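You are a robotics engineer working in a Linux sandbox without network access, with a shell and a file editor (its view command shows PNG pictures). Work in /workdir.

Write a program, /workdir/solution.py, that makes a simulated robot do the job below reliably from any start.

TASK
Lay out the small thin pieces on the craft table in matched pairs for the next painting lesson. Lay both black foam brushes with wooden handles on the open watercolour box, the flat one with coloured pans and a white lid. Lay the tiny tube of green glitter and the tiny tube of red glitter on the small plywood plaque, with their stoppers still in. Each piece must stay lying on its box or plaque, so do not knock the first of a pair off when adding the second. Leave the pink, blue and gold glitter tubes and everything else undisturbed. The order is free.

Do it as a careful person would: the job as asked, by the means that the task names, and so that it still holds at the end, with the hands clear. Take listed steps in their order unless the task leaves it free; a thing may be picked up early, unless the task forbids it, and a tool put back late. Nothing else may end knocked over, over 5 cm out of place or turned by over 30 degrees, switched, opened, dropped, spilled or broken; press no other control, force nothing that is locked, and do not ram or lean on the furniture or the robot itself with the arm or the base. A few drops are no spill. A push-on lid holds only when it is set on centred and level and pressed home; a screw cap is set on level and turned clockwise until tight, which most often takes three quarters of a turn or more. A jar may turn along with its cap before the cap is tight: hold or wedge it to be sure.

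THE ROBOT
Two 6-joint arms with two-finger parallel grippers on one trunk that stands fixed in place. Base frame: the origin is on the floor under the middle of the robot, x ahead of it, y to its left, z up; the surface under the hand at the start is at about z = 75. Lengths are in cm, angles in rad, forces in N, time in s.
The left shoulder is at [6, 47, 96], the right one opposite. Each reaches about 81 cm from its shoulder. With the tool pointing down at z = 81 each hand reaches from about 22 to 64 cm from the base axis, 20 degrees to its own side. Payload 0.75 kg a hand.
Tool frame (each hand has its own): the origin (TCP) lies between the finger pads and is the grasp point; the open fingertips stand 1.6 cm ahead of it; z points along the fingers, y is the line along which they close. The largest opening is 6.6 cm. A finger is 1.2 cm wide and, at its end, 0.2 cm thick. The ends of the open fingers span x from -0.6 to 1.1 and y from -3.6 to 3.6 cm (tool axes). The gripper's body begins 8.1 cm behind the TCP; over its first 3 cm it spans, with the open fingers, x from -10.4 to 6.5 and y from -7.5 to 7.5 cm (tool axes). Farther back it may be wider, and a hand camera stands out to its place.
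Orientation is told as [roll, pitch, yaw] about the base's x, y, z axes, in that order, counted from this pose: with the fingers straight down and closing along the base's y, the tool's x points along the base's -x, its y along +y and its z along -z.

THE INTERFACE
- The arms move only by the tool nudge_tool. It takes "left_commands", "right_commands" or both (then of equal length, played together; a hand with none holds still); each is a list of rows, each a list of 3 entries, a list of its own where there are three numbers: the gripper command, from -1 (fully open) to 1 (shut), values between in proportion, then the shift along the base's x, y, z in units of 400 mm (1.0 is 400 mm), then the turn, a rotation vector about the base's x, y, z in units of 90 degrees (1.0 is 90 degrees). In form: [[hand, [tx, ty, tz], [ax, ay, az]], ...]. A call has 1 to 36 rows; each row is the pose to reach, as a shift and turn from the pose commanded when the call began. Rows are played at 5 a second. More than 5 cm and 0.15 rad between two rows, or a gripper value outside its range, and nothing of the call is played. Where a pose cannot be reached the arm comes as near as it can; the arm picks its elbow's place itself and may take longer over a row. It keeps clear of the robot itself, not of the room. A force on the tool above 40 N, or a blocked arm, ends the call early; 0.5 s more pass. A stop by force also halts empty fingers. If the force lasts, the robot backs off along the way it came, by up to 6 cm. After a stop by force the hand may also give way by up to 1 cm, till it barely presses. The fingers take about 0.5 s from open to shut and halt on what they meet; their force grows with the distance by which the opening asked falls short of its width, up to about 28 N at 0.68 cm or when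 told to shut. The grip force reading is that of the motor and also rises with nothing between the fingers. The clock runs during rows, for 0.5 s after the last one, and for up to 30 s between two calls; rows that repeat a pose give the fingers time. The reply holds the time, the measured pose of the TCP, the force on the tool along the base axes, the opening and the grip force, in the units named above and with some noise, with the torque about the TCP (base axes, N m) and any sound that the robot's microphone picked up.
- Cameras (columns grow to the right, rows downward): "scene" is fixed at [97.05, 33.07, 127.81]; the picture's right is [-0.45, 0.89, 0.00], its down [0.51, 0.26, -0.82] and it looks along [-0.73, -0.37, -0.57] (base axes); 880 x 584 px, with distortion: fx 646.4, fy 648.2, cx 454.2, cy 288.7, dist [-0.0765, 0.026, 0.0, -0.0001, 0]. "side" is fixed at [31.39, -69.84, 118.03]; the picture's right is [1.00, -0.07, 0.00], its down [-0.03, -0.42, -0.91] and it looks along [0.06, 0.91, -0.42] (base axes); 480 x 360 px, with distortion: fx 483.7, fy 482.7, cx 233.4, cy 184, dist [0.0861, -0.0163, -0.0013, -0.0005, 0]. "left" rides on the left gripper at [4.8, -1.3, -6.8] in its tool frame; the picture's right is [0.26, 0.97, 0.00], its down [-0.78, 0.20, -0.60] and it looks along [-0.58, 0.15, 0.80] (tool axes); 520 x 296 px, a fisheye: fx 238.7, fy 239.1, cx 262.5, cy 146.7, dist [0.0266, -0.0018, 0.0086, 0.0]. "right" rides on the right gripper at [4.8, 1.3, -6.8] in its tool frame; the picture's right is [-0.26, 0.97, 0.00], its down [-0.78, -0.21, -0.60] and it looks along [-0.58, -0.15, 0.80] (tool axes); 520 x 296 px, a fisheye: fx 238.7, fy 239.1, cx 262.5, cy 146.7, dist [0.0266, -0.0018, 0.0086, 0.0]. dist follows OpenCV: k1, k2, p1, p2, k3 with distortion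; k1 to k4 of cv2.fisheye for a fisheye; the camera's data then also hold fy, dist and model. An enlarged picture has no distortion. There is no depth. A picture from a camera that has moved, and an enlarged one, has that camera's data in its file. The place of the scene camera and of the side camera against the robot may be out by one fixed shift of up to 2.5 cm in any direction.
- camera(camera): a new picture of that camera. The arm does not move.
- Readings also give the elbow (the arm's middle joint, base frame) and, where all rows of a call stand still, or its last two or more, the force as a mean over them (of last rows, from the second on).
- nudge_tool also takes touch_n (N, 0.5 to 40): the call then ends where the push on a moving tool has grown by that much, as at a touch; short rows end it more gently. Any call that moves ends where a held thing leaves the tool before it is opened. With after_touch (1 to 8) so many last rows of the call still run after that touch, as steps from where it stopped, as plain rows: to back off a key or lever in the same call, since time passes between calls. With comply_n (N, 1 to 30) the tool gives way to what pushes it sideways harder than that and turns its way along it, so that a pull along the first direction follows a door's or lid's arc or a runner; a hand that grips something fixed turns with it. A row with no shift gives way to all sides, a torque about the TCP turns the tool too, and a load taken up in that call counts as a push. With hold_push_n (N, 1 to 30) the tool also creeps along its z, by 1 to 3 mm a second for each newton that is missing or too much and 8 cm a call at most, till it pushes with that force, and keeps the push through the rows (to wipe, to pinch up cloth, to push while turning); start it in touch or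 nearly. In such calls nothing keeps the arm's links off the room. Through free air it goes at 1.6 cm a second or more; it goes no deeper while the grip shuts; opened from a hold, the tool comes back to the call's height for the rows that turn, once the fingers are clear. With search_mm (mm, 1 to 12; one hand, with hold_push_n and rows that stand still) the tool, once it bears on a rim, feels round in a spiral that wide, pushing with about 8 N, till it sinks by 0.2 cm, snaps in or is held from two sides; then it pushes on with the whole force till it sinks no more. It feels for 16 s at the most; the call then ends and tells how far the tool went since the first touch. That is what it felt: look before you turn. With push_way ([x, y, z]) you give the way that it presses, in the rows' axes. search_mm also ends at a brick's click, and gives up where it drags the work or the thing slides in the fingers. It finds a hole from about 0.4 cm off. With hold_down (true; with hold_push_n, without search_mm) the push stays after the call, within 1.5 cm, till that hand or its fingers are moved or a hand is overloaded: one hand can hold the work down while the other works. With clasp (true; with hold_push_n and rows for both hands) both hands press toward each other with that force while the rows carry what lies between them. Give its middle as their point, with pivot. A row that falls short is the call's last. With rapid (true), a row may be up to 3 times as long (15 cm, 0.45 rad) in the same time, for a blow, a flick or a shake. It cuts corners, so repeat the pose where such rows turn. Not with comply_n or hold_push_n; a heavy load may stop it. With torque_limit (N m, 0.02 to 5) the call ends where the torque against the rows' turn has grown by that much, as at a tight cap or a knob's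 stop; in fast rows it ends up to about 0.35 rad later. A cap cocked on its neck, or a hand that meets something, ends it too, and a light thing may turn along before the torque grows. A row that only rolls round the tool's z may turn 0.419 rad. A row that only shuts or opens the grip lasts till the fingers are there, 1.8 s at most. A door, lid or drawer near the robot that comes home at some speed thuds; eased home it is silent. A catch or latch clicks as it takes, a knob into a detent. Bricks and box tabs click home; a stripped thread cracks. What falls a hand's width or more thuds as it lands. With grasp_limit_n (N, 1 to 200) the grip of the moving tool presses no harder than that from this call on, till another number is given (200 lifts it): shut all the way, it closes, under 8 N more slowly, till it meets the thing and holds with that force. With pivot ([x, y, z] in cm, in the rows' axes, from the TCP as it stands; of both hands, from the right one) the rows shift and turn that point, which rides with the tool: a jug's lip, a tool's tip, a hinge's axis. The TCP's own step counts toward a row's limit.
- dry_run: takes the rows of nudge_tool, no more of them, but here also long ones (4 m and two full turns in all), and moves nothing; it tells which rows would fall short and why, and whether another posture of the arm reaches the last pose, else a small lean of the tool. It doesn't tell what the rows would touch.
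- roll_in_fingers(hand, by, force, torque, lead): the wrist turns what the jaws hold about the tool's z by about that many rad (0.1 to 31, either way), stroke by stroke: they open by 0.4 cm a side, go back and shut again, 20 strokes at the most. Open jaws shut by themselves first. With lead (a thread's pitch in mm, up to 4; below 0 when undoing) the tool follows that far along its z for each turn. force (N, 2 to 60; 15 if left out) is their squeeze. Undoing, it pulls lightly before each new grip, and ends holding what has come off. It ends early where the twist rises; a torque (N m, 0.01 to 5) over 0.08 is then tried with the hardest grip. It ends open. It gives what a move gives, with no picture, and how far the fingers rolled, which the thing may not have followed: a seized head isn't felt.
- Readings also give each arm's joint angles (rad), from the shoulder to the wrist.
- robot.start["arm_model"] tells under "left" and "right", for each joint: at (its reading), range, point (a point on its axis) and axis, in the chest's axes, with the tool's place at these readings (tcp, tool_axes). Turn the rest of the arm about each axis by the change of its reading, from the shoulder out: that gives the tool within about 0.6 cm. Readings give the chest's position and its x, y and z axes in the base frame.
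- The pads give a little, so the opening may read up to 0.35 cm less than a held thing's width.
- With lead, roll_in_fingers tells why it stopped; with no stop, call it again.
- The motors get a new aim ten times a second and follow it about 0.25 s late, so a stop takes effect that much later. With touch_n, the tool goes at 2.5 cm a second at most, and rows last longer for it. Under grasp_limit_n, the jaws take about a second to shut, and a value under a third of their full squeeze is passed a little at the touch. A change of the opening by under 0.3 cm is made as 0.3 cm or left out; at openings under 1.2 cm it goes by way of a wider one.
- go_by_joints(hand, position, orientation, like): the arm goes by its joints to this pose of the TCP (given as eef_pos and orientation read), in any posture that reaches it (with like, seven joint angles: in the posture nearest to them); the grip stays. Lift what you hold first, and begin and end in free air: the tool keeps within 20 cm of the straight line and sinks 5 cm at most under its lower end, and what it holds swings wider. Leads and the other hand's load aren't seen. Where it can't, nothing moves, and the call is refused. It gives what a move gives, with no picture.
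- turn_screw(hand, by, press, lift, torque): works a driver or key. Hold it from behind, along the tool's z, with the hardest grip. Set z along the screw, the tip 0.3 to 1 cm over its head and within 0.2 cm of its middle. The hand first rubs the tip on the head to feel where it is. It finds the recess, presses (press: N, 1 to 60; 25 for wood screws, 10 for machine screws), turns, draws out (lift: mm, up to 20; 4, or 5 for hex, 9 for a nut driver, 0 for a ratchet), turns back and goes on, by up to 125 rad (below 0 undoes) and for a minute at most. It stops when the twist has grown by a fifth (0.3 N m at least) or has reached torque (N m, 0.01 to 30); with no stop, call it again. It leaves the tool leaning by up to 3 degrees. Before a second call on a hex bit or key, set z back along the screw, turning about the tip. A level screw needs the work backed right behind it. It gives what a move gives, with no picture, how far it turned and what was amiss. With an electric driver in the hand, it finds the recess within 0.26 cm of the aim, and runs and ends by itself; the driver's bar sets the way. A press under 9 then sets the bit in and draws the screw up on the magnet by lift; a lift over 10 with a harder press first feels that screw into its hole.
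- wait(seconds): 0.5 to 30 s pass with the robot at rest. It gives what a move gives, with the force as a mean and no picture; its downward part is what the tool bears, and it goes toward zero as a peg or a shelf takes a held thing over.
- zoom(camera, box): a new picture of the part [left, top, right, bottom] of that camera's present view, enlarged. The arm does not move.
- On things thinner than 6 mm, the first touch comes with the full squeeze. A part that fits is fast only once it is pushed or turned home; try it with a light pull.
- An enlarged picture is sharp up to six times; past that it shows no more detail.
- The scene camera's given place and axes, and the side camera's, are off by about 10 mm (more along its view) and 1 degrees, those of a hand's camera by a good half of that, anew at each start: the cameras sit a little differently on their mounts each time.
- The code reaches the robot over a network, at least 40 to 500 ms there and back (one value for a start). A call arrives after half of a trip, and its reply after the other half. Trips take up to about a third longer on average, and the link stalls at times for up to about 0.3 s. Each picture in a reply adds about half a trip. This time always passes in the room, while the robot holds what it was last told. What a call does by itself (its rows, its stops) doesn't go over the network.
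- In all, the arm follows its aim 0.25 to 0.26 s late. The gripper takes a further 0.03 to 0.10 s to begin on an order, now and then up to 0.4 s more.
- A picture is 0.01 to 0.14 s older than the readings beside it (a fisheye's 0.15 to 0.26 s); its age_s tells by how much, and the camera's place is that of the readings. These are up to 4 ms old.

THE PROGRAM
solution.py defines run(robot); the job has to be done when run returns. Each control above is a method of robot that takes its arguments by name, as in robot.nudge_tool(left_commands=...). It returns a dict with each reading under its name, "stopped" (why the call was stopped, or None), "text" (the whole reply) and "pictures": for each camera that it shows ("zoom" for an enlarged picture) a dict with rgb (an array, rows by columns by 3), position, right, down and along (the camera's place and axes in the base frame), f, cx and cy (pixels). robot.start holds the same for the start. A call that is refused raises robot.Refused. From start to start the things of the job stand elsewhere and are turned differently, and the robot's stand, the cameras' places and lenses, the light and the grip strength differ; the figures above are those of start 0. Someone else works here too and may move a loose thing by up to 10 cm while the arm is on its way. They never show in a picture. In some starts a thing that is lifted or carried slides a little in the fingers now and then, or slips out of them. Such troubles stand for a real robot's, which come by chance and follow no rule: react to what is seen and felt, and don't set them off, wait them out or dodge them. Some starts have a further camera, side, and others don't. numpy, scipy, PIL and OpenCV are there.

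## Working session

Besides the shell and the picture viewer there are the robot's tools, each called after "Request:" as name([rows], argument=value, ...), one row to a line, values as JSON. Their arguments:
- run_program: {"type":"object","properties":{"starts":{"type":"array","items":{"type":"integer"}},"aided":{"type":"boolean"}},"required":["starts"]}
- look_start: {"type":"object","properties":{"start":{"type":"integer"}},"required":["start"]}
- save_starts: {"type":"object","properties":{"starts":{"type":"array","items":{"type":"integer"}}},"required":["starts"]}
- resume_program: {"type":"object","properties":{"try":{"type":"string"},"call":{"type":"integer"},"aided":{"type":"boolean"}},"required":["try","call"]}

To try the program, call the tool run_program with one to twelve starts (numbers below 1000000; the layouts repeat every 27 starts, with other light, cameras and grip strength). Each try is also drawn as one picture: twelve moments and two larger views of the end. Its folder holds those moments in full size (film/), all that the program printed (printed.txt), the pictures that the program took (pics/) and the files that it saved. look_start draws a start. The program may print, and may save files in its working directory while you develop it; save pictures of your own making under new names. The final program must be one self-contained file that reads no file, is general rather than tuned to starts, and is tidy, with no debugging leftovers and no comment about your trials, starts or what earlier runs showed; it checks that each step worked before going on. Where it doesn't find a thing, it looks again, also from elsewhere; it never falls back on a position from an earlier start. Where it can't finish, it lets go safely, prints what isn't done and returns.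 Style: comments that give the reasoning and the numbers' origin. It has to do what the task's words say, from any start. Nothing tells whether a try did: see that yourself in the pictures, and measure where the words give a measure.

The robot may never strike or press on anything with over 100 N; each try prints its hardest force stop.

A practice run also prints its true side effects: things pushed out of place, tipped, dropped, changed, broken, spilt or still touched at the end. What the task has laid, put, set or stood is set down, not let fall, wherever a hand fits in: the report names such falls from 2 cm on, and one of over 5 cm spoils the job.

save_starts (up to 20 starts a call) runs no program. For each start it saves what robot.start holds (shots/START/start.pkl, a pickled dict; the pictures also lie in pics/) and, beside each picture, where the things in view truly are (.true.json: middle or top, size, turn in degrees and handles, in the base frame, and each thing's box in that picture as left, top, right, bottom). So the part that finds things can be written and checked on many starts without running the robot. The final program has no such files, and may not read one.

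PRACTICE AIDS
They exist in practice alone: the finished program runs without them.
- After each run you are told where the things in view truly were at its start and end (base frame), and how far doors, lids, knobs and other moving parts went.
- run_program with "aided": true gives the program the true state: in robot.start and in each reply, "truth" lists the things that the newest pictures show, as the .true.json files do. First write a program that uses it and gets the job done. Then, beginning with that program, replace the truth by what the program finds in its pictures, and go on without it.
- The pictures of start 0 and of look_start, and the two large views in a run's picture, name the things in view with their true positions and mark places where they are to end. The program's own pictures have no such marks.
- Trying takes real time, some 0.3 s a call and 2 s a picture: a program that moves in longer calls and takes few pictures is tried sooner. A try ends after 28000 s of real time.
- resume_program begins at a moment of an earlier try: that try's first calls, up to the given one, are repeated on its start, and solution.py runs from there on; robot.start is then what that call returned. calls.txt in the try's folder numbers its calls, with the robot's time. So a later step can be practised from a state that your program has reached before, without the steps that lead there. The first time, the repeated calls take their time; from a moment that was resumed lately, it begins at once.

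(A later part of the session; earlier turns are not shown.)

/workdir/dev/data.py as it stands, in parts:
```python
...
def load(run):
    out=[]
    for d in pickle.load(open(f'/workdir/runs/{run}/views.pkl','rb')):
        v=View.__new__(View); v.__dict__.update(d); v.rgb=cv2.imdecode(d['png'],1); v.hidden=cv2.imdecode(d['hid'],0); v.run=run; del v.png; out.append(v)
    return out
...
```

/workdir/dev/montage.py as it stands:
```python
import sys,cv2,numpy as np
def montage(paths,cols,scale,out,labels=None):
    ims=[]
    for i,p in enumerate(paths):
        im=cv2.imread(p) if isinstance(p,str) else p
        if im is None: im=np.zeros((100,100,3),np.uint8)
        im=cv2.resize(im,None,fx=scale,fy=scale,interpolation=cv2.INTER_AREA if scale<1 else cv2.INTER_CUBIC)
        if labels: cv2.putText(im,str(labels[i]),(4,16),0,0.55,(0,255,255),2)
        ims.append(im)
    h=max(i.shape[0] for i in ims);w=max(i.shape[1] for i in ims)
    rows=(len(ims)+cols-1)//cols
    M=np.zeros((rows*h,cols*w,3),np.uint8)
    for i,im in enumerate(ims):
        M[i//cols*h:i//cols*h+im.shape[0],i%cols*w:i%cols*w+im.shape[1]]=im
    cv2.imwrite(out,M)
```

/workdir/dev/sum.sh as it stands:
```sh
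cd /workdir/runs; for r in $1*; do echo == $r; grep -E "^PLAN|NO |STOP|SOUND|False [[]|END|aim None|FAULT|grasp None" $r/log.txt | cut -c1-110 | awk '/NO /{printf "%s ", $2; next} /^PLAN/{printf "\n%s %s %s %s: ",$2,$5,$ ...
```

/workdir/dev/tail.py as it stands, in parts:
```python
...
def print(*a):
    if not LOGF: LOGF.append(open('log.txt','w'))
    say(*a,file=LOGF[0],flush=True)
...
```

Request:
run_program(starts=[2,14,25,112,119,120], aided=true)

```text
start 2: the program ran to its end; ended at 268 s after 160 calls; force stops 0; side effects: none; picture: runs/011_start2/film.png
truly, at the start (base frame, cm): foam brush middle [26.1, 1.3, 75.6], turned -59.0 degrees; paint box middle [45.2, 5.6, 75.8], turned 87.0 degrees; foam brush middle [34.2, 25.2, 75.6], turned 85.0 degrees; glitter tube middle [30.6, -10.1, 75.6], turned -170.0 degrees; plywood plaque middle [48.6, -22.7, 75.3], turned 16.0 degrees; glitter tube middle [29.7, -20.1, 75.6], turned 165.0 degrees; lemon yellow marker cap middle [58.0, -25.7, 83.8], turned -175.0 degrees; grey marker cap middle [59.3, -28.6, 84.5], turned -116.0 degrees; white marker cap middle [58.7, -23.1, 83.9], turned 165.0 degrees; royal blue marker cap middle [61.5, -26.4, 85.8], turned 3.0 degrees; bunny tail middle [55.4, -32.7, 79.9], turned -180.0 degrees; cotton boll middle [54.8, -31.2, 79.1], turned -180.0 degrees; mint marker cap middle [60.6, -30.2, 84.2], turned -126.0 degrees; lilac marker cap middle [61.9, -27.6, 85.8], turned 160.0 degrees; statice sprig middle [54.1, -35.1, 79.3], turned 180.0 degrees; small cotton boll middle [53.7, -34.1, 78.8], turned 180.0 degrees
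truly, at the end (base frame, cm): foam brush middle [50.3, 6.6, 77.1], turned -94.0 degrees; paint box middle [45.2, 5.6, 75.8], turned 87.0 degrees; foam brush middle [46.8, 5.9, 77.0], turned 88.0 degrees; glitter tube middle [47.8, -24.7, 76.2], turned -121.0 degrees; plywood plaque middle [48.5, -22.7, 75.3], turned 16.0 degrees; glitter tube middle [49.5, -21.4, 76.2], turned -125.0 degrees; white paint jar lid middle [48.0, 37.0, 79.7], turned -90.0 degrees; white paint jar middle [48.0, 37.0, 77.5], turned -90.0 degrees; sponge middle [47.5, 24.0, 76.6]; pink paint jar lid middle [48.0, 45.0, 79.7], turned -90.0 degrees; statice sprig middle [54.1, -35.1, 79.3], turned 180.0 degrees; small cotton boll middle [53.7, -34.1, 78.8], turned 180.0 degrees; stopper middle [50.0, -26.0, 76.1], turned -121.0 degrees; bunny tail middle [55.4, -32.7, 79.9], turned -180.0 degrees; cotton boll middle [54.8, -31.2, 79.1], turned -180.0 degrees; seed head middle [55.6, -35.4, 79.4], turned 180.0 degrees

start 14: the program ran to its end; ended at 336 s after 186 calls; force stops 0; side effects: none; picture: runs/011_start14/film.png
truly, at the start (base frame, cm): foam brush middle [34.9, 5.1, 75.6], turned 67.0 degrees; paint box middle [48.2, 0.0, 75.8], turned 97.0 degrees; foam brush middle [27.7, 22.3, 75.6], turned -104.0 degrees; glitter tube middle [35.6, -15.1, 75.6], turned -170.0 degrees; plywood plaque middle [50.2, -18.9, 75.3], turned 103.0 degrees; glitter tube middle [34.7, -25.2, 75.6], turned 165.0 degrees; lemon yellow marker cap middle [63.0, -30.7, 83.8], turned -175.0 degrees; white marker cap middle [63.7, -28.1, 83.9], turned 165.0 degrees; sponge middle [52.5, 19.0, 76.6]; grey marker cap middle [64.3, -33.6, 84.5], turned -116.0 degrees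; stopper middle [34.3, -27.4, 75.7], turned 165.0 degrees; royal blue marker cap middle [66.5, -31.4, 85.8], turned 3.0 degrees; pale pink marker cap middle [66.1, -26.4, 84.0], turned 7.0 degrees; cotton boll middle [59.8, -36.3, 79.1], turned 180.0 degrees; bunny tail middle [60.4, -37.7, 79.9], turned 180.0 degrees; lilac marker cap middle [66.9, -32.6, 85.8], turned 160.0 degrees
truly, at the end (base frame, cm): foam brush middle [48.4, 0.1, 77.2], turned 112.0 degrees; paint box middle [48.2, 0.0, 75.8], turned 97.0 degrees; foam brush middle [51.5, 2.4, 77.0], turned -64.0 degrees; glitter tube middle [50.5, -17.6, 76.2], turned -113.0 degrees; plywood plaque middle [50.2, -18.9, 75.3], turned 103.0 degrees; glitter tube middle [50.2, -20.9, 76.2], turned -113.0 degrees; white paint jar lid middle [53.0, 32.0, 79.7], turned -90.0 degrees; pink paint jar lid middle [53.0, 40.0, 79.7], turned -90.0 degrees; white paint jar middle [53.0, 32.0, 77.5], turned -90.0 degrees; pink paint jar middle [53.0, 40.0, 77.5], turned -90.0 degrees; stopper middle [52.4, -21.6, 76.3], turned -113.0 degrees; sponge middle [52.5, 19.0, 76.6]; stopper middle [52.7, -18.3, 76.3], turned -113.0 degrees; small cotton boll middle [58.7, -39.1, 78.8], turned 180.0 degrees; statice sprig middle [59.1, -40.1, 79.3], turned 180.0 degrees; cotton boll middle [59.8, -36.3, 79.1], turned 180.0 degrees

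start 25: the program ran to its end; ended at 306 s after 156 calls; force stops 0; side effects: none; picture: runs/011_start25/film.png
truly, at the start (base frame, cm): foam brush middle [36.1, 2.8, 75.6], turned 21.0 degrees; paint box middle [57.3, 6.5, 75.8], turned 101.0 degrees; foam brush middle [31.7, 25.7, 75.6], turned 23.0 degrees; glitter tube middle [40.6, -10.1, 75.6], turned -170.0 degrees; plywood plaque middle [54.9, -23.2, 75.3], turned -168.0 degrees; glitter tube middle [39.7, -20.2, 75.6], turned 165.0 degrees; stopper middle [39.3, -22.4, 75.7], turned 165.0 degrees; stopper middle [41.3, -12.3, 75.7], turned -170.0 degrees; lemon yellow marker cap middle [68.0, -25.7, 83.8], turned -175.0 degrees; white marker cap middle [68.7, -23.1, 83.9], turned 165.0 degrees; cotton boll middle [64.8, -31.3, 79.1], turned 180.0 degrees; small cotton boll middle [63.7, -34.1, 78.8], turned 180.0 degrees; grey marker cap middle [69.3, -28.6, 84.5], turned -116.0 degrees; sponge middle [57.5, 24.0, 76.6]; bunny tail middle [65.4, -32.7, 79.9], turned 180.0 degrees; pale pink marker cap middle [71.1, -21.4, 84.0], turned 7.0 degrees
truly, at the end (base frame, cm): foam brush middle [58.9, 8.0, 77.0], turned 102.0 degrees; paint box middle [57.3, 6.5, 75.8], turned 101.0 degrees; foam brush middle [61.9, 9.1, 77.0], turned -79.0 degrees; glitter tube middle [53.4, -24.2, 76.2], turned 52.0 degrees; plywood plaque middle [54.9, -23.2, 75.3], turned -168.0 degrees; glitter tube middle [56.5, -22.1, 76.2], turned -129.0 degrees; stopper middle [51.4, -23.0, 76.3], turned 52.0 degrees; white paint jar lid middle [58.0, 37.0, 79.7], turned -90.0 degrees; white paint jar middle [58.0, 37.0, 77.5], turned -90.0 degrees; pink paint jar lid middle [58.0, 45.0, 79.7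], turned -90.0 degrees; sponge middle [57.5, 24.0, 76.6]; pink paint jar middle [58.0, 45.0, 77.5], turned -90.0 degrees; stopper middle [58.4, -23.4, 76.3], turned -129.0 degrees; small cotton boll middle [63.7, -34.1, 78.8], turned 180.0 degrees; statice sprig middle [64.1, -35.1, 79.3], turned 180.0 degrees; cotton boll middle [64.8, -31.3, 79.1], turned 180.0 degrees

start 112: the program ran to its end; ended at 323 s after 160 calls; force stops 0; side effects: glitter red/cap was pushed out of place; glitter red/cap came off; picture: runs/011_start112/film.png
truly, at the start (base frame, cm): foam brush middle [41.3, 6.1, 75.6], turned -89.0 degrees; paint box middle [53.7, 0.4, 75.8], turned 176.0 degrees; foam brush middle [31.5, 13.6, 75.6], turned -117.0 degrees; glitter tube middle [40.6, -15.1, 75.6], turned -170.0 degrees; plywood plaque middle [55.2, -13.9, 75.3], turned -138.0 degrees; glitter tube middle [39.7, -25.2, 75.6], turned 165.0 degrees; stopper middle [41.2, -17.3, 75.7], turned -170.0 degrees; stopper middle [39.3, -27.4, 75.7], turned 165.0 degrees; white marker cap middle [68.7, -28.1, 83.9], turned 165.0 degrees; lemon yellow marker cap middle [68.0, -30.7, 83.8], turned -175.0 degrees; sponge middle [57.5, 19.0, 76.6]; pale pink marker cap middle [71.1, -26.4, 84.0], turned 7.0 degrees; grey marker cap middle [69.3, -33.6, 84.5], turned -116.0 degrees; cotton boll middle [64.8, -36.3, 79.1], turned 180.0 degrees; clay-filled pot middle [67.8, -13.3, 77.0], turned 30.0 degrees; small cotton boll middle [63.7, -39.1, 78.8], turned 180.0 degrees
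truly, at the end (base frame, cm): foam brush middle [53.2, 1.8, 77.1], turned -5.0 degrees; paint box middle [53.7, 0.4, 75.8], turned 176.0 degrees; foam brush middle [52.4, 5.3, 77.0], turned 176.0 degrees; glitter tube middle [51.8, -20.7, 76.2], turned -128.0 degrees; plywood plaque middle [50.4, -22.1, 75.3], turned -136.0 degrees; glitter tube middle [50.2, -23.3, 76.2], turned -124.0 degrees; white paint jar lid middle [58.0, 32.0, 79.7], turned -90.0 degrees; stopper middle [53.7, -21.9, 76.3], turned -128.0 degrees; stopper middle [54.2, -24.1, 75.1], turned 31.0 degrees; pink paint jar lid middle [58.0, 40.0, 79.7], turned -90.0 degrees; white paint jar middle [58.0, 32.0, 77.5], turned -90.0 degrees; pink paint jar middle [58.0, 40.0, 77.5], turned -90.0 degrees; sponge middle [57.5, 19.0, 76.6]; small cotton boll middle [63.7, -39.1, 78.8], turned 180.0 degrees; statice sprig middle [64.1, -40.1, 79.3], turned 180.0 degrees; cotton boll middle [64.8, -36.3, 79.1], turned 180.0 degrees

start 119: the program ran to its end; ended at 367 s after 171 calls; force stops 0; side effects: none; picture: runs/011_start119/film.png
truly, at the start (base frame, cm): foam brush middle [34.1, 4.1, 75.6], turned 171.0 degrees; paint box middle [55.4, 2.2, 75.8], turned -24.0 degrees; foam brush middle [33.3, 13.9, 75.6], turned 160.0 degrees; glitter tube middle [40.6, -15.1, 75.6], turned -170.0 degrees; plywood plaque middle [60.2, -24.7, 75.3], turned -102.0 degrees; glitter tube middle [39.7, -25.1, 75.6], turned 165.0 degrees; stopper middle [39.3, -27.4, 75.7], turned 165.0 degrees; stopper middle [41.3, -17.3, 75.7], turned -170.0 degrees; lemon yellow marker cap middle [68.0, -30.7, 83.8], turned -175.0 degrees; white marker cap middle [68.7, -28.1, 83.9],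 turned 165.0 degrees; cotton boll middle [64.8, -36.2, 79.1], turned -180.0 degrees; small cotton boll middle [63.7, -39.1, 78.8], turned 180.0 degrees; grey marker cap middle [69.3, -33.6, 84.5], turned -116.0 degrees; bunny tail middle [65.4, -37.7, 79.9], turned -180.0 degrees; statice sprig middle [64.1, -40.1, 79.3], turned 180.0 degrees; pale pink marker cap middle [71.1, -26.4, 84.0], turned 7.0 degrees
truly, at the end (base frame, cm): foam brush middle [53.3, 1.1, 77.0], turned 156.0 degrees; paint box middle [55.4, 2.2, 75.8], turned -24.0 degrees; foam brush middle [52.2, -2.0, 77.1], turned -25.0 degrees; glitter tube middle [61.0, -22.9, 76.2], turned 82.0 degrees; plywood plaque middle [60.2, -24.6, 75.3], turned -102.0 degrees; glitter tube middle [60.5, -26.0, 76.2], turned -108.0 degrees; white paint jar lid middle [58.0, 32.0, 79.7], turned -90.0 degrees; pink paint jar lid middle [58.0, 40.0, 79.7], turned -90.0 degrees; white paint jar middle [58.0, 32.0, 77.5], turned -90.0 degrees; pink paint jar middle [58.0, 40.0, 77.5], turned -90.0 degrees; sponge middle [57.5, 19.0, 76.6]; small cotton boll middle [63.7, -39.1, 78.8], turned 180.0 degrees; statice sprig middle [64.1, -40.1, 79.3], turned 180.0 degrees; stopper middle [62.7, -26.5, 76.3], turned -108.0 degrees; cotton boll middle [64.8, -36.2, 79.1], turned -180.0 degrees; bunny tail middle [65.4, -37.7, 79.9], turned -180.0 degrees

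start 120: the program ran to its end; ended at 360 s after 194 calls; force stops 0; side effects: none; picture: runs/011_start120/film.png
truly, at the start (base frame, cm): foam brush middle [29.4, 11.6, 75.6], turned -73.0 degrees; paint box middle [54.2, -1.3, 75.8], turned 8.0 degrees; foam brush middle [45.4, 18.8, 75.6], turned -166.0 degrees; glitter tube middle [40.6, -15.1, 75.6], turned -170.0 degrees; plywood plaque middle [54.6, -25.3, 75.3], turned -82.0 degrees; glitter tube middle [39.7, -25.2, 75.6], turned 165.0 degrees; stopper middle [39.3, -27.4, 75.7], turned 165.0 degrees; sponge middle [57.5, 19.0, 76.6]; stopper middle [41.2, -17.3, 75.7], turned -170.0 degrees; white paint jar lid middle [58.0, 32.0, 79.7], turned -90.0 degrees; lemon yellow marker cap middle [68.0, -30.7, 83.8], turned -175.0 degrees; white marker cap middle [68.7, -28.1, 83.9], turned 165.0 degrees; white paint jar middle [58.0, 32.0, 77.5], turned -90.0 degrees; grey marker cap middle [69.3, -33.6, 84.5], turned -116.0 degrees; cotton boll middle [64.8, -36.3, 79.1], turned 180.0 degrees; bunny tail middle [65.4, -37.7, 79.9], turned 180.0 degrees
truly, at the end (base frame, cm): foam brush middle [55.0, -3.3, 77.0], turned -172.0 degrees; paint box middle [54.2, -1.6, 75.8], turned 8.0 degrees; foam brush middle [54.2, -7.2, 77.1], turned -173.0 degrees; glitter tube middle [55.5, -23.2, 76.2], turned 71.0 degrees; plywood plaque middle [54.6, -25.3, 75.3], turned -81.0 degrees; glitter tube middle [54.7, -26.3, 76.2], turned -117.0 degrees; white paint jar lid middle [58.0, 32.0, 79.7], turned -90.0 degrees; pink paint jar lid middle [58.0, 40.0, 79.7], turned -90.0 degrees; stopper middle [56.8, -27.1, 76.3], turned -117.0 degrees; white paint jar middle [58.0, 32.0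, 77.5], turned -90.0 degrees; stopper middle [57.7, -24.0, 76.2], turned 71.0 degrees; pink paint jar middle [58.0, 40.0, 77.5], turned -90.0 degrees; sponge middle [57.5, 19.0, 76.6]; small cotton boll middle [63.7, -39.1, 78.8], turned 180.0 degrees; statice sprig middle [64.1, -40.1, 79.3], turned 180.0 degrees; cotton boll middle [64.8, -36.3, 79.1], turned 180.0 degrees
```

```bash
cd /workdir/dev; bash sum.sh 011; cd ../runs; awk '/PLAN.*brush/{exit} /PLAN/{p=1} p' 011_start112/log.txt | grep -v "^     see [wfs].* OK" | cut -c1-200 | head -120; cd ../dev; python - <<'E'
from data import *
V=load('011_start112')
for v in V:
    print(v.n,v.tag,v.side,[(t['name'][:4],t['centre']) for t in v.truth if t['name'] in('stopper','glitter tube','plywood plaque') and t['centre'][0]<62]) if v.n<100 and v.tag!='cal' else 0
E
```

```text
== 011_start112

red right 4.9 : <FAULT drop> plaque red plaque red 
green right 3.5 : <FAULT move [-4.19 2.23]> plaque 
red right 3.5 : <FAULT move [-1.55 4.32]> plaque green 
second left 6.5 : 
first left 6.3 : <END [('red glitter tube', True), ('green glitter tube', True), ('first foam brush', True), ('second foam brush> 
== 011_start119

red right 3.4 : <FAULT move [-4.16 2.85]> plaque 
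green right 1.5 : <FAULT drop> green green 
green right 8.2 : 
first left 9.6 : <FAULT move [-8.28 -1.51]> waterc 
second left 9.0 : <END [('red glitter tube', True), ('green glitter tube', True), ('first foam brush', True), ('second foam brush> 
== 011_start120

green right 4.0 : <FAULT drop> green green 
red right 4.0 : <FAULT move [-4.35 -5.96]> plaque 
green right 1.8 : 
first right 7.7 : first <grasp None 2.79> 
first right 7.5 : <FAULT move [-5.61 -6.63]> waterc 
second left 12.8 RELAY: 
second right 6.3 : <END [('red glitter tube', True), ('green glitter tube', True), ('first foam brush', True), ('second foam brush> 
== 011_start14

red right 4.1 : 
green right 2.0 : <FAULT move [-1.27 -4.4 ]> plaque red 
second left 8.7 : <FAULT move [-3.16 -2.63]> 
first left 3.8 : first <grasp None 2.77> first first 
first left 3.6 : <FAULT drop> first first 
first left 3.8 : <END [('red glitter tube', True), ('green glitter tube', True), ('first foam brush', True), ('second foam brush> 
== 011_start2

red right 4.5 : <FAULT move [-6.99 0.65]> plaque 
green right 1.5 : <FAULT drop> green green 
green right 2.0 : <FAULT move [-5.92 -2.91]> plaque red 
first left 3.7 : 
second left 5.7 : <END [('red glitter tube', True), ('green glitter tube', True), ('first foam brush', True), ('second foam brush> 
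== 011_start25

red right 4.7 : 
green right 1.9 : <FAULT move [-5.27 7.14]> plaque red 
first left 15.2 : <FAULT drop> first first 
second left 17.3 : <FAULT move [-7.69 3.27]> waterc 
first left 10.2 : <END [('red glitter tube', True), ('green glitter tube', True), ('first foam brush', True), ('second foam brush> 
PLAN red glitter tube right 4.9 [0.   0.   0.42 0.   0.3 ] [ 55.5  -15.14   9.37  75.6    3.29]
   go r True [ 40.2  -21.61  83.32] err [ 0.03  0.05 -0.2 ] [-0.19 -0.04  0.17] F 19 w 2.81
   look 20 [439, 412] 0.01 [-0.01  0.14  0.07] [0.04 0.25 0.96] piece in hand [ 0.43 -0.26  8.37] z 75.6 dyaw -1 tilt 89
     see red gl OK [0.76] [ 39.71 -24.85   1.38] vs truth [-0.06 -0.01] -1
   go r True [ 39.99 -23.44  78.82] err [-0.05  0.05 -0.16] [ 0.16 -0.01 -0.1 ] F 6 w 2.81
   look 22 [518, 494] 0.01 [-0.02  0.14  0.07] [0.02 0.26 1.01] piece in hand [ 0.43 -0.12  3.53] z 75.6 dyaw 1 tilt 89
     see red gl OK [0.72] [ 39.74 -24.81   1.4 ] vs truth [-0.03  0.03] 1
   go r True [ 39.83 -24.27  76.82] err [-0.02 -0.01 -0.08] [-0.18  0.15  0.21] F 5 w 2.81
   look 24 [603, 585] 0.01 [0.01 0.12 0.05] [0.04 0.28 0.99] piece in hand [ 0.36 -0.02  1.39] z 75.6 dyaw -0 tilt 89
     see red gl OK [0.68] [ 39.73 -24.81   1.42] vs truth [-0.04  0.03] 2
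   go r True [ 39.71 -24.93  75.32] err [ 0.09  0.03 -0.  ] [-0.01  0.03  0.01] F 9 w 2.81
   look 26 [560, 546] 0.01 [0.02 0.14 0.05] [-0.    0.33  0.98] piece in hand [ 0.42  0.06 -0.12] z 75.6 dyaw -2 tilt 89
grasp [0.   0.   0.42 0.07 0.3 ] 1.1
FAULT drop
   go r True [ 43.34 -22.58  78.82] err [-0.06  0.    0.06] [ 0.11 -0.   -0.12] F 20 w 1.08
   go r True [ 43.34 -22.58  79.82] err [0.1  0.09 0.08] [ 0.14 -0.05 -0.12] F 9 w 2.5
   aim [ 55.5  -15.14   9.37  75.6    3.26] [ 55.55 -15.14  76.02   3.08   0.     0.42]
   go r True [ 55.55 -15.14  80.32] err [-0.06 -0.09 -0.03] [-0.02  0.03  0.13] F 19 w 0.0
laid 32
   go r True [ 54.82 -15.16  81.78] err [-0.1   0.01 -0.04] [ 0.2  -0.05  0.06] F 21 w 0.79
   go r True [ 53.81 -15.11  84.  ] err [-0.02 -0.08 -0.05] [-0.07 -0.1   0.  ] F 20 w 0.79
   look 36 [745, 686] 0.01 [-0.15 -0.03 -0.  ] [-0.56  0.46  0.9 ] piece in hand [-12.43   8.19   3.54] z 75.6 dyaw 83 tilt 89
   go r True [ 34. -32.  92.] err [ 0.08 -0.11  0.19] [-0.08 -0.11 -0.12] F 15 w 0.79
     see plaque NO [0.04 0.01] [ 55.32 -13.83   3.87] 
     see red gl NO [ 0. -0.] [ 39.73 -24.81   1.42] 
     see green  OK [0.68 0.  ] [ 40.4  -14.75   4.95] vs truth [-0.11 -0.01] -2
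   look 41 [530, 465] 0.02 [-0.1  -0.08  0.23] [-3.29  1.02  5.68] 
   go l True [31.  8. 92.] err [ 0.06  0.05 -0.24] [0.08 0.39 0.17] F 18 w 6.6
   look 43 [715, 620] 0.01 [-0.26  0.07  0.19] [-2.44  2.04  5.21] 
   go l True [47. 12. 92.] err [0.03 0.1  0.08] [-0.01  0.04 -0.19] F 27 w 6.6
   look 45 [678, 613] 0.01 [-0.05  0.08  0.21] [-3.2   1.58  4.55] 
   go l True [34. 32. 92.] err [ 0.09 -0.02  0.2 ] [-0.09 -0.05 -0.33] F 13 w 6.6
   look 48 [848, 812] 0.02 [0.09 0.02 0.11] [-0.45 -0.1   1.07] 
   go r True [31. -8. 92.] err [-0.08 -0.01  0.01] [-0.02 -0.16  0.47] F 18 w 6.6
   look 50 [988, 917] 0.01 [0.15 0.02 0.11] [-0.53 -0.29  1.08] 
   go r True [ 47. -12.  92.] err [-0.12  0.01  0.04] [0.17 0.16 0.11] F 27 w 6.6
   look 52 [923, 877] 0.01 [0.07 0.02 0.08] [-0.5  -0.21  1.03] 
   go r True [ 34. -32.  92.] err [ 0.18 -0.01  0.12] [ 0.4   0.18 -0.21] F 15 w 6.6
     see plaque NO [0.04 0.04 0.01 0.01] [ 55.32 -13.83   3.87] 
     see plaque OK [0.75 0.75 0.7  0.22] [ 50.55 -21.99   3.9 ] vs truth [0.15 0.11] -0
     see red gl NO [ 0.  0. -0.  0.] [ 39.73 -24.81   1.42] 
     see red gl OK [0.77 0.77] [ 43.28 -22.75   1.41] vs truth [-0.08 -0.12] 1
survey 53 111.8 [('waterc', array([53.86,  0.48,  3.08])), ('plaque', array([ 50.55, -21.99,   3.9 ])), ('red gl', array([ 43.28, -22.75,   1.41])), ('green ', array([ 40.4 , -14.75,   4.95])), ('firs
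PLAN green glitter tube right 3.5 [3.14 0.   0.42 0.   0.3 ] [ 51.6  -20.42   5.74  75.6    1.95]
   go r True [ 39.6  -11.4   83.32] err [-0.09  0.14 -0.06] [-0.4  -0.09  0.03] F 25 w 2.81
   look 56 [826, 784] 0.01 [-0.08  0.14  0.06] [-0.09  0.33  0.9 ] piece in hand [ 0.74 -0.37  8.65] z 75.6 dyaw 2 tilt 89
     see green  OK [0.71] [ 40.44 -14.75   4.99] vs truth [-0.06 -0.01] 0
   go r True [ 40.05 -13.37  78.82] err [ 0.04  0.13 -0.06] [ 0.06 -0.24  0.01] F 7 w 2.81
   look 58 [721, 700] 0.01 [-0.08  0.15  0.04] [-0.09  0.33  0.93] piece in hand [0.49 0.03 3.66] z 75.6 dyaw -1 tilt 89
     see green  OK [0.69] [ 40.49 -14.71   4.95] vs truth [-0.01  0.03] -2
   go r True [ 40.37 -14.18  76.82] err [-0.08 -0.01 -0.18] [-0.21 -0.13 -0.09] F 6 w 2.81
   look 60 [548, 526] 0.01 [-0.04  0.15  0.03] [-0.13  0.33  0.96] piece in hand [ 0.45 -0.07  1.32] z 75.6 dyaw 2 tilt 89
     see green  OK [0.63] [ 40.44 -14.73   5.02] vs truth [-0.06  0.01] 2
   go r True [ 40.48 -14.85  75.32] err [-0.07 -0.01  0.09] [ 0.07 -0.12  0.14] F 22 w 2.81
   look 62 [513, 479] 0.01 [-0.03  0.12  0.02] [-0.11  0.36  0.93] piece in hand [ 0.32 -0.11 -0.07] z 75.6 dyaw -3 tilt 89
grasp [3.14 0.   0.42 0.07 0.22] 1.08
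FAULT move [-4.19  2.23]
   aim [ 47.97 -18.77   5.21  75.6    5.29] [ 48.05 -18.9   76.1    2.07  -0.05   0.42]
   go r True [ 48.05 -18.9   80.4 ] err [-0.11 -0.1   0.07] [0.16 0.08 0.26] F 16 w 1.08
   look 65 [766, 724] 0.01 [-0.08  0.09  0.04] [-0.23  0.4   0.88] piece in hand [ 0.26 -0.02 -0.13] z 80.7 dyaw -0 tilt 88
   go r True [ 40.49 -14.92  82.4 ] err [-0.02  0.27  0.1 ] [ 0.3  -0.19 -0.08] F 8 w 1.08
   look 68 [738, 695] 0.01 [-0.08  0.11  0.05] [-0.16  0.35  0.92] piece in hand [ 0.19 -0.07  0.1 ] z 82.5 dyaw -3 tilt 92
     see plaque NO [0.08 0.08] [ 46.36 -19.76   3.9 ] 
     see plaque OK [0.77 0.77 0.77 0.77] [ 50.35 -22.01   3.9 ] vs truth [-0.05  0.09] -0
     see red gl OK [0.78 0.75] [ 43.32 -22.69   1.41] vs truth [-0.05 -0.06] 1
   aim [ 51.41 -20.45   5.74  75.6    1.95] [ 51.54 -20.53  76.1    2.59   0.     0.42]
   go r True [ 51.54 -20.53  80.4 ] err [-0.04 -0.06 -0.17] [0.05 0.21 0.13] F 19 w 1.08
   look 71 [710, 667] 0.01 [-0.11  0.04  0.02] [-0.37  0.44  0.83] piece in hand [0.25 0.01 0.11] z 80.2 dyaw -1 tilt 91
   go r True [ 51.54 -20.53  77.1 ] err [-0.14 -0.26 -0.26] [-0.46  0.5  -0.18] F 6 w 1.08
   look 74 [708, 670] 0.01 [-0.1   0.03  0.  ] [-0.36  0.49  0.88] piece in hand [ 0.19 -0.01  0.1 ] z 76.8 dyaw -0 tilt 92
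   go r True [ 51.54 -20.53  76.1 ] err [ 0.15 -0.1   0.08] [-0.27 -0.32  0.29] F 8 w 1.08
   look 76 [668, 635] 0.01 [-0.09  0.02  0.03] [-0.38  0.47  0.86] piece in hand [ 0.18 -0.05  0.08] z 76.2 dyaw -1 tilt 89
laid 76
   go r True [ 51.03 -20.32  77.71] err [ 0.01 -0.04 -0.03] [ 0.23 -0.   -0.06] F 19 w 1.99
   go r True [ 48.63 -18.85  84.  ] err [-0.12 -0.05 -0.07] [ 0.02 -0.05 -0.4 ] F 14 w 1.99
   look 80 [757, 718] 0.01 [-0.12  0.03  0.04] [-0.35  0.46  0.84] piece in hand [ 0.35 -0.18  8.61] z 76.2 dyaw 1 tilt 89
   go r True [ 34. -32.  92.] err [0.14 0.11 0.29] [ 0.56  0.17 -0.05] F 14 w 1.99
     see plaque OK [0.75 0.69] [ 50.31 -22.11   3.9 ] vs truth [-0.09 -0.01] -1
     see red gl OK [0.76 0.05] [ 43.16 -22.69   1.35] vs truth [-0.2  -0.05] -2
     see green  OK [0.72 0.7 ] [ 51.56 -20.5    5.71] vs truth [0.08 0.01] -2
survey 82 169.1 [('waterc', array([53.85,  0.48,  3.08])), ('plaque', array([ 50.31, -22.11,   3.9 ])), ('red gl', array([ 43.16, -22.69,   1.35])), ('green ', array([ 51.56, -20.5 ,   5.71])), ('firs
PLAN red glitter tube right 3.5 [0.   0.   0.42 0.   0.3 ] [ 49.88 -23.11   8.85  75.6    0.  ]
   go r True [ 43.92 -19.33  83.32] err [0.06 0.13 0.01] [ 0.27  0.21 -0.29] F 24 w 2.78
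   look 85 [779, 741] 0.01 [-0.01  0.13  0.08] [0.04 0.3  0.95] piece in hand [ 0.57 -0.08  8.71] z 75.6 dyaw 2 tilt 89
     see red gl OK [0.75] [ 43.33 -22.65   1.39] vs truth [-0.04 -0.01] 0
   go r True [ 43.58 -21.23  78.82] err [-0.06  0.08 -0.06] [0.08 0.04 0.13] F 7 w 2.78
   look 87 [728, 704] 0.01 [-0.01  0.14  0.06] [0.02 0.29 0.96] piece in hand [ 0.41 -0.1   3.63] z 75.6 dyaw -0 tilt 89
     see red gl OK [0.71] [ 43.35 -22.59   1.41] vs truth [-0.02  0.04] 1
   go r True [ 43.43 -22.05  76.82] err [ 0.02 -0.09 -0.05] [-0.15  0.29  0.03] F 7 w 2.78
   look 89 [684, 664] 0.01 [-0.    0.14  0.07] [0.03 0.28 0.96] piece in hand [0.33 0.01 1.44] z 75.6 dyaw -1 tilt 89
     see red gl OK [0.67] [ 43.34 -22.57   1.43] vs truth [-0.02  0.07] 2
   go r True [ 43.32 -22.69  75.32] err [-0.04  0.06  0.01] [-0.07  0.02  0.08] F 8 w 2.78
   look 91 [684, 661] 0.01 [-0.    0.13  0.03] [-0.01  0.29  0.97] piece in hand [ 0.44 -0.07 -0.13] z 75.6 dyaw -2 tilt 89
grasp [0.   0.   0.42 0.04 0.32] 1.1
FAULT move [-1.55  4.32]
   aim [ 48.34 -18.79   8.85  75.6    0.  ] [ 48.41 -18.84  76.01   2.57   0.     0.42]
   go r True [ 48.41 -18.84  80.31] err [ 0.01 -0.11 -0.01] [-0.1  -0.1   0.46] F 20 w 1.08
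   look 94 [715, 681] 0.01 [-0.1   0.04  0.03] [-0.36  0.47  0.87] piece in hand [ 0.33 -0.    0.05] z 80.4 dyaw -1 tilt 91
   go r True [ 43.17 -22.63  82.31] err [-0.04  0.18  0.08] [-0.15 -0.03 -0.2 ] F 8 w 1.08
   look 97 [822, 791] 0.01 [-0.03  0.13  0.  ] [-0.03  0.38  0.94] piece in hand [ 0.43 -0.15 -0.18] z 82.7 dyaw -2 tilt 93
     see plaque NO [0.11 0.05] [ 48.77 -17.79   3.9 ] 
     see plaque OK [0.69 0.69 0.36] [ 50.52 -21.96   3.91] vs truth [0.12 0.14] -0
     see green  NO [0. 0.] [ 50.02 -16.18   5.71] 
     see green  OK [0.64 0.64] [ 51.28 -20.48   2.56] vs truth [-0.2   0.03] -2
   aim [ 49.59 -23.07   2.56  75.6    0.  ] [ 49.67 -23.12  76.01   2.56   0.     0.42]
   go r True [ 49.67 -23.12  80.31] err [-0.05 -0.01  0.05] [-0.08  0.07 -0.06] F 18 w 1.08
   look 100 [739, 693] 0.01 [-0.11  0.04  0.01] [-0.37  0.48  0.89] piece in hand [ 0.3 -0.   0.1] z 80.4 dyaw -1 tilt 93
   go r True [ 49.67 -23.12  77.01] err [-0.09 -0.19 -0.29] [-0.08  0.31 -0.02] F 6 w 1.08
   look 103 [629, 602] 0.01 [-0.07  0.02  0.01] [-0.38  0.47  0.89] piece in hand [ 0.34 -0.01  0.06] z 76.8 dyaw -3 tilt 93
   go r True [ 49.67 -23.12  76.01] err [0.27 0.02 0.17] [-0.27 -0.41  0.12] F 17 w 1.08
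   look 105 [624, 600] 0.01 [-0.1   0.02  0.03] [-0.41  0.46  0.87] piece in hand [0.35 0.   0.05] z 76.3 dyaw -1 tilt 90
   go r True [ 49.67 -23.12  76.01] err [0.24 0.03 0.08] [ 0.56 -0.24  0.42] F 6 w 1.08
   look 107 [605, 582] 0.01 [-0.07  0.04  0.01] [-0.36  0.42  0.85] piece in hand [0.36 0.05 0.04] z 76.2 dyaw -1 tilt 90
laid 107
   go r True [ 49.27 -22.74  77.57] err [-0.07 -0.03  0.05] [-0.   -0.   -0.06] F 19 w 1.99
   go r True [ 46.81 -21.17  84.  ] err [-0.06  0.18  0.02] [ 0.18 -0.26 -0.  ] F 9 w 1.99
   look 111 [799, 745] 0.01 [-0.12  0.02  0.02] [-0.38  0.49  0.86] piece in hand [0.59 0.09 8.86] z 76.2 dyaw -2 tilt 90
   go r True [ 34. -32.  92.] err [ 0.06 -0.09  0.17] [ 0.01  0.13 -0.2 ] F 15 w 1.99
     see plaque OK [0.68 0.67] [ 50.56 -21.95   3.92] vs truth [0.16 0.15] 1
     see red gl OK [0.73 0.63] [ 49.93 -23.12   2.54] vs truth [ 0.04 -0.02] -1
20 fetch right [('glit', [40.6, -15.1, 75.6]), ('plyw', [55.2, -13.9, 75.3]), ('glit', [39.7, -25.2, 75.6]), ('stop', [41.2, -17.3, 75.7]), ('stop', [39.3, -27.4, 75.7])]
22 fetch right [('glit', [40.6, -15.1, 75.6]), ('plyw', [55.2, -13.9, 75.3]), ('glit', [39.7, -25.2, 75.6]), ('stop', [39.3, -27.4, 75.7]), ('stop', [41.2, -17.3, 75.7])]
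24 fetch right [('glit', [40.6, -15.1, 75.6]), ('plyw', [55.2, -13.9, 75.3]), ('glit', [39.7, -25.2, 75.6]), ('stop', [39.3, -27.4, 75.7]), ('stop', [41.2, -17.3, 75.7])]
26 fetch right [('glit', [40.6, -15.1, 75.6]), ('plyw', [55.2, -13.9, 75.3]), ('glit', [39.7, -25.2, 75.6]), ('stop', [39.3, -27.4, 75.7]), ('stop', [41.2, -17.3, 75.7])]
36 retire right [('glit', [40.6, -15.1, 75.6]), ('plyw', [50.4, -22.1, 75.3]), ('glit', [43.3, -23.0, 75.6]), ('stop', [41.2, -17.3, 75.7]), ('stop', [42.9, -25.2, 75.7])]
39 retire scene [('glit', [40.6, -15.1, 75.6]), ('plyw', [50.4, -22.1, 75.3]), ('glit', [43.3, -23.0, 75.6]), ('stop', [42.9, -25.2, 75.7]), ('stop', [41.2, -17.3, 75.7])]
41 survey left [('glit', [40.6, -15.1, 75.6]), ('plyw', [50.4, -22.1, 75.3]), ('glit', [43.3, -23.0, 75.6]), ('stop', [42.9, -25.2, 75.7]), ('stop', [41.2, -17.3, 75.7])]
43 survey left [('glit', [40.6, -15.1, 75.6]), ('plyw', [50.4, -22.1, 75.3]), ('glit', [43.3, -23.0, 75.6]), ('stop', [42.9, -25.2, 75.7]), ('stop', [41.2, -17.3, 75.7])]
45 survey left [('glit', [40.6, -15.1, 75.6]), ('plyw', [50.4, -22.1, 75.3]), ('glit', [43.3, -23.0, 75.6]), ('stop', [42.9, -25.2, 75.7]), ('stop', [41.2, -17.3, 75.7])]
48 survey right [('glit', [40.6, -15.1, 75.6]), ('plyw', [50.4, -22.1, 75.3]), ('glit', [43.3, -23.0, 75.6]), ('stop', [42.9, -25.2, 75.7]), ('stop', [41.2, -17.3, 75.7])]
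50 survey right [('glit', [40.6, -15.1, 75.6]), ('plyw', [50.4, -22.1, 75.3]), ('glit', [43.3, -23.0, 75.6]), ('stop', [41.2, -17.3, 75.7]), ('stop', [42.9, -25.2, 75.7])]
52 survey right [('glit', [40.6, -15.1, 75.6]), ('plyw', [50.4, -22.1, 75.3]), ('glit', [43.3, -23.0, 75.6]), ('stop', [41.2, -17.3, 75.7]), ('stop', [42.9, -25.2, 75.7])]
56 fetch right [('glit', [40.6, -15.1, 75.6]), ('plyw', [50.4, -22.1, 75.3]), ('glit', [43.3, -23.0, 75.6]), ('stop', [41.2, -17.3, 75.7]), ('stop', [42.9, -25.2, 75.7])]
58 fetch right [('glit', [40.6, -15.1, 75.6]), ('plyw', [50.4, -22.1, 75.3]), ('glit', [43.3, -23.0, 75.6]), ('stop', [41.2, -17.3, 75.7]), ('stop', [42.9, -25.2, 75.7])]
60 fetch right [('glit', [40.6, -15.1, 75.6]), ('plyw', [50.4, -22.1, 75.3]), ('glit', [43.3, -23.0, 75.6]), ('stop', [41.2, -17.3, 75.7]), ('stop', [42.9, -25.2, 75.7])]
62 fetch right [('glit', [40.6, -15.1, 75.6]), ('plyw', [50.4, -22.1, 75.3]), ('glit', [43.3, -23.0, 75.6]), ('stop', [41.2, -17.3, 75.7]), ('stop', [42.9, -25.2, 75.7])]
65 lay right [('glit', [48.0, -19.2, 80.7]), ('plyw', [50.4, -22.1, 75.3]), ('glit', [43.3, -23.0, 75.6]), ('stop', [49.1, -21.2, 80.8]), ('stop', [42.9, -25.2, 75.7])]
66 lay scene [('glit', [48.0, -19.2, 80.7]), ('plyw', [50.4, -22.1, 75.3]), ('glit', [43.3, -23.0, 75.6]), ('stop', [49.1, -21.2, 80.8]), ('stop', [42.9, -25.2, 75.7])]
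68 lay right [('glit', [40.6, -14.8, 82.5]), ('plyw', [50.4, -22.1, 75.3]), ('glit', [43.3, -23.0, 75.6]), ('stop', [41.2, -17.0, 82.5]), ('stop', [42.9, -25.2, 75.7])]
69 lay scene [('glit', [40.6, -14.8, 82.6]), ('plyw', [50.4, -22.1, 75.3]), ('glit', [43.3, -23.0, 75.6]), ('stop', [41.3, -17.0, 82.5]), ('stop', [42.9, -25.2, 75.7])]
71 lay right [('glit', [51.7, -20.8, 80.2]), ('plyw', [50.4, -22.1, 75.3]), ('glit', [43.3, -23.0, 75.6]), ('stop', [53.6, -22.0, 80.2]), ('stop', [42.9, -25.2, 75.7])]
72 lay scene [('glit', [51.7, -20.8, 80.2]), ('plyw', [50.4, -22.1, 75.3]), ('glit', [43.3, -23.0, 75.6]), ('stop', [53.6, -22.1, 80.2]), ('stop', [42.9, -25.2, 75.7])]
74 lay right [('glit', [51.6, -20.9, 76.8]), ('plyw', [50.4, -22.1, 75.3]), ('glit', [43.3, -23.0, 75.6]), ('stop', [53.5, -22.1, 76.8]), ('stop', [42.9, -25.2, 75.7])]
76 lay right [('glit', [51.9, -20.7, 76.2]), ('plyw', [50.4, -22.1, 75.3]), ('glit', [43.3, -23.0, 75.6]), ('stop', [53.8, -21.9, 76.3]), ('stop', [42.9, -25.2, 75.7])]
80 retire right [('glit', [51.8, -20.7, 76.2]), ('plyw', [50.4, -22.1, 75.3]), ('glit', [43.3, -23.0, 75.6]), ('stop', [53.8, -21.9, 76.3]), ('stop', [42.9, -25.2, 75.7])]
82 retire scene [('glit', [51.8, -20.7, 76.2]), ('plyw', [50.4, -22.1, 75.3]), ('glit', [43.3, -23.0, 75.6]), ('stop', [42.9, -25.2, 75.7]), ('stop', [53.8, -21.9, 76.3])]
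85 fetch right [('glit', [51.8, -20.7, 76.2]), ('plyw', [50.4, -22.1, 75.3]), ('glit', [43.3, -23.0, 75.6]), ('stop', [42.9, -25.2, 75.7]), ('stop', [53.8, -21.9, 76.3])]
87 fetch right [('glit', [51.8, -20.7, 76.2]), ('plyw', [50.4, -22.1, 75.3]), ('glit', [43.3, -23.0, 75.6]), ('stop', [42.9, -25.2, 75.7]), ('stop', [53.8, -21.9, 76.3])]
89 fetch right [('glit', [51.8, -20.7, 76.2]), ('plyw', [50.4, -22.1, 75.3]), ('glit', [43.3, -23.0, 75.6]), ('stop', [42.9, -25.2, 75.7]), ('stop', [53.8, -21.9, 76.3])]
91 fetch right [('glit', [51.8, -20.7, 76.2]), ('plyw', [50.4, -22.1, 75.3]), ('glit', [43.3, -23.0, 75.6]), ('stop', [42.9, -25.2, 75.7]), ('stop', [53.8, -21.9, 76.3])]
94 lay right [('glit', [51.8, -20.7, 76.2]), ('plyw', [50.4, -22.1, 75.3]), ('glit', [48.6, -19.2, 80.4]), ('stop', [50.5, -20.5, 80.4]), ('stop', [53.8, -21.9, 76.3])]
95 lay scene [('glit', [51.8, -20.7, 76.2]), ('plyw', [50.4, -22.1, 75.3]), ('glit', [48.6, -19.2, 80.4]), ('stop', [50.5, -20.5, 80.4]), ('stop', [53.8, -21.9, 76.3])]
97 lay right [('glit', [51.8, -20.7, 76.2]), ('plyw', [50.4, -22.1, 75.3]), ('glit', [43.3, -22.7, 82.7]), ('stop', [42.9, -24.9, 82.6]), ('stop', [53.8, -21.9, 76.3])]
98 lay scene [('glit', [51.8, -20.7, 76.2]), ('plyw', [50.4, -22.1, 75.3]), ('glit', [43.3, -22.7, 82.7]), ('stop', [42.9, -24.9, 82.6]), ('stop', [53.8, -21.9, 76.3])]
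```

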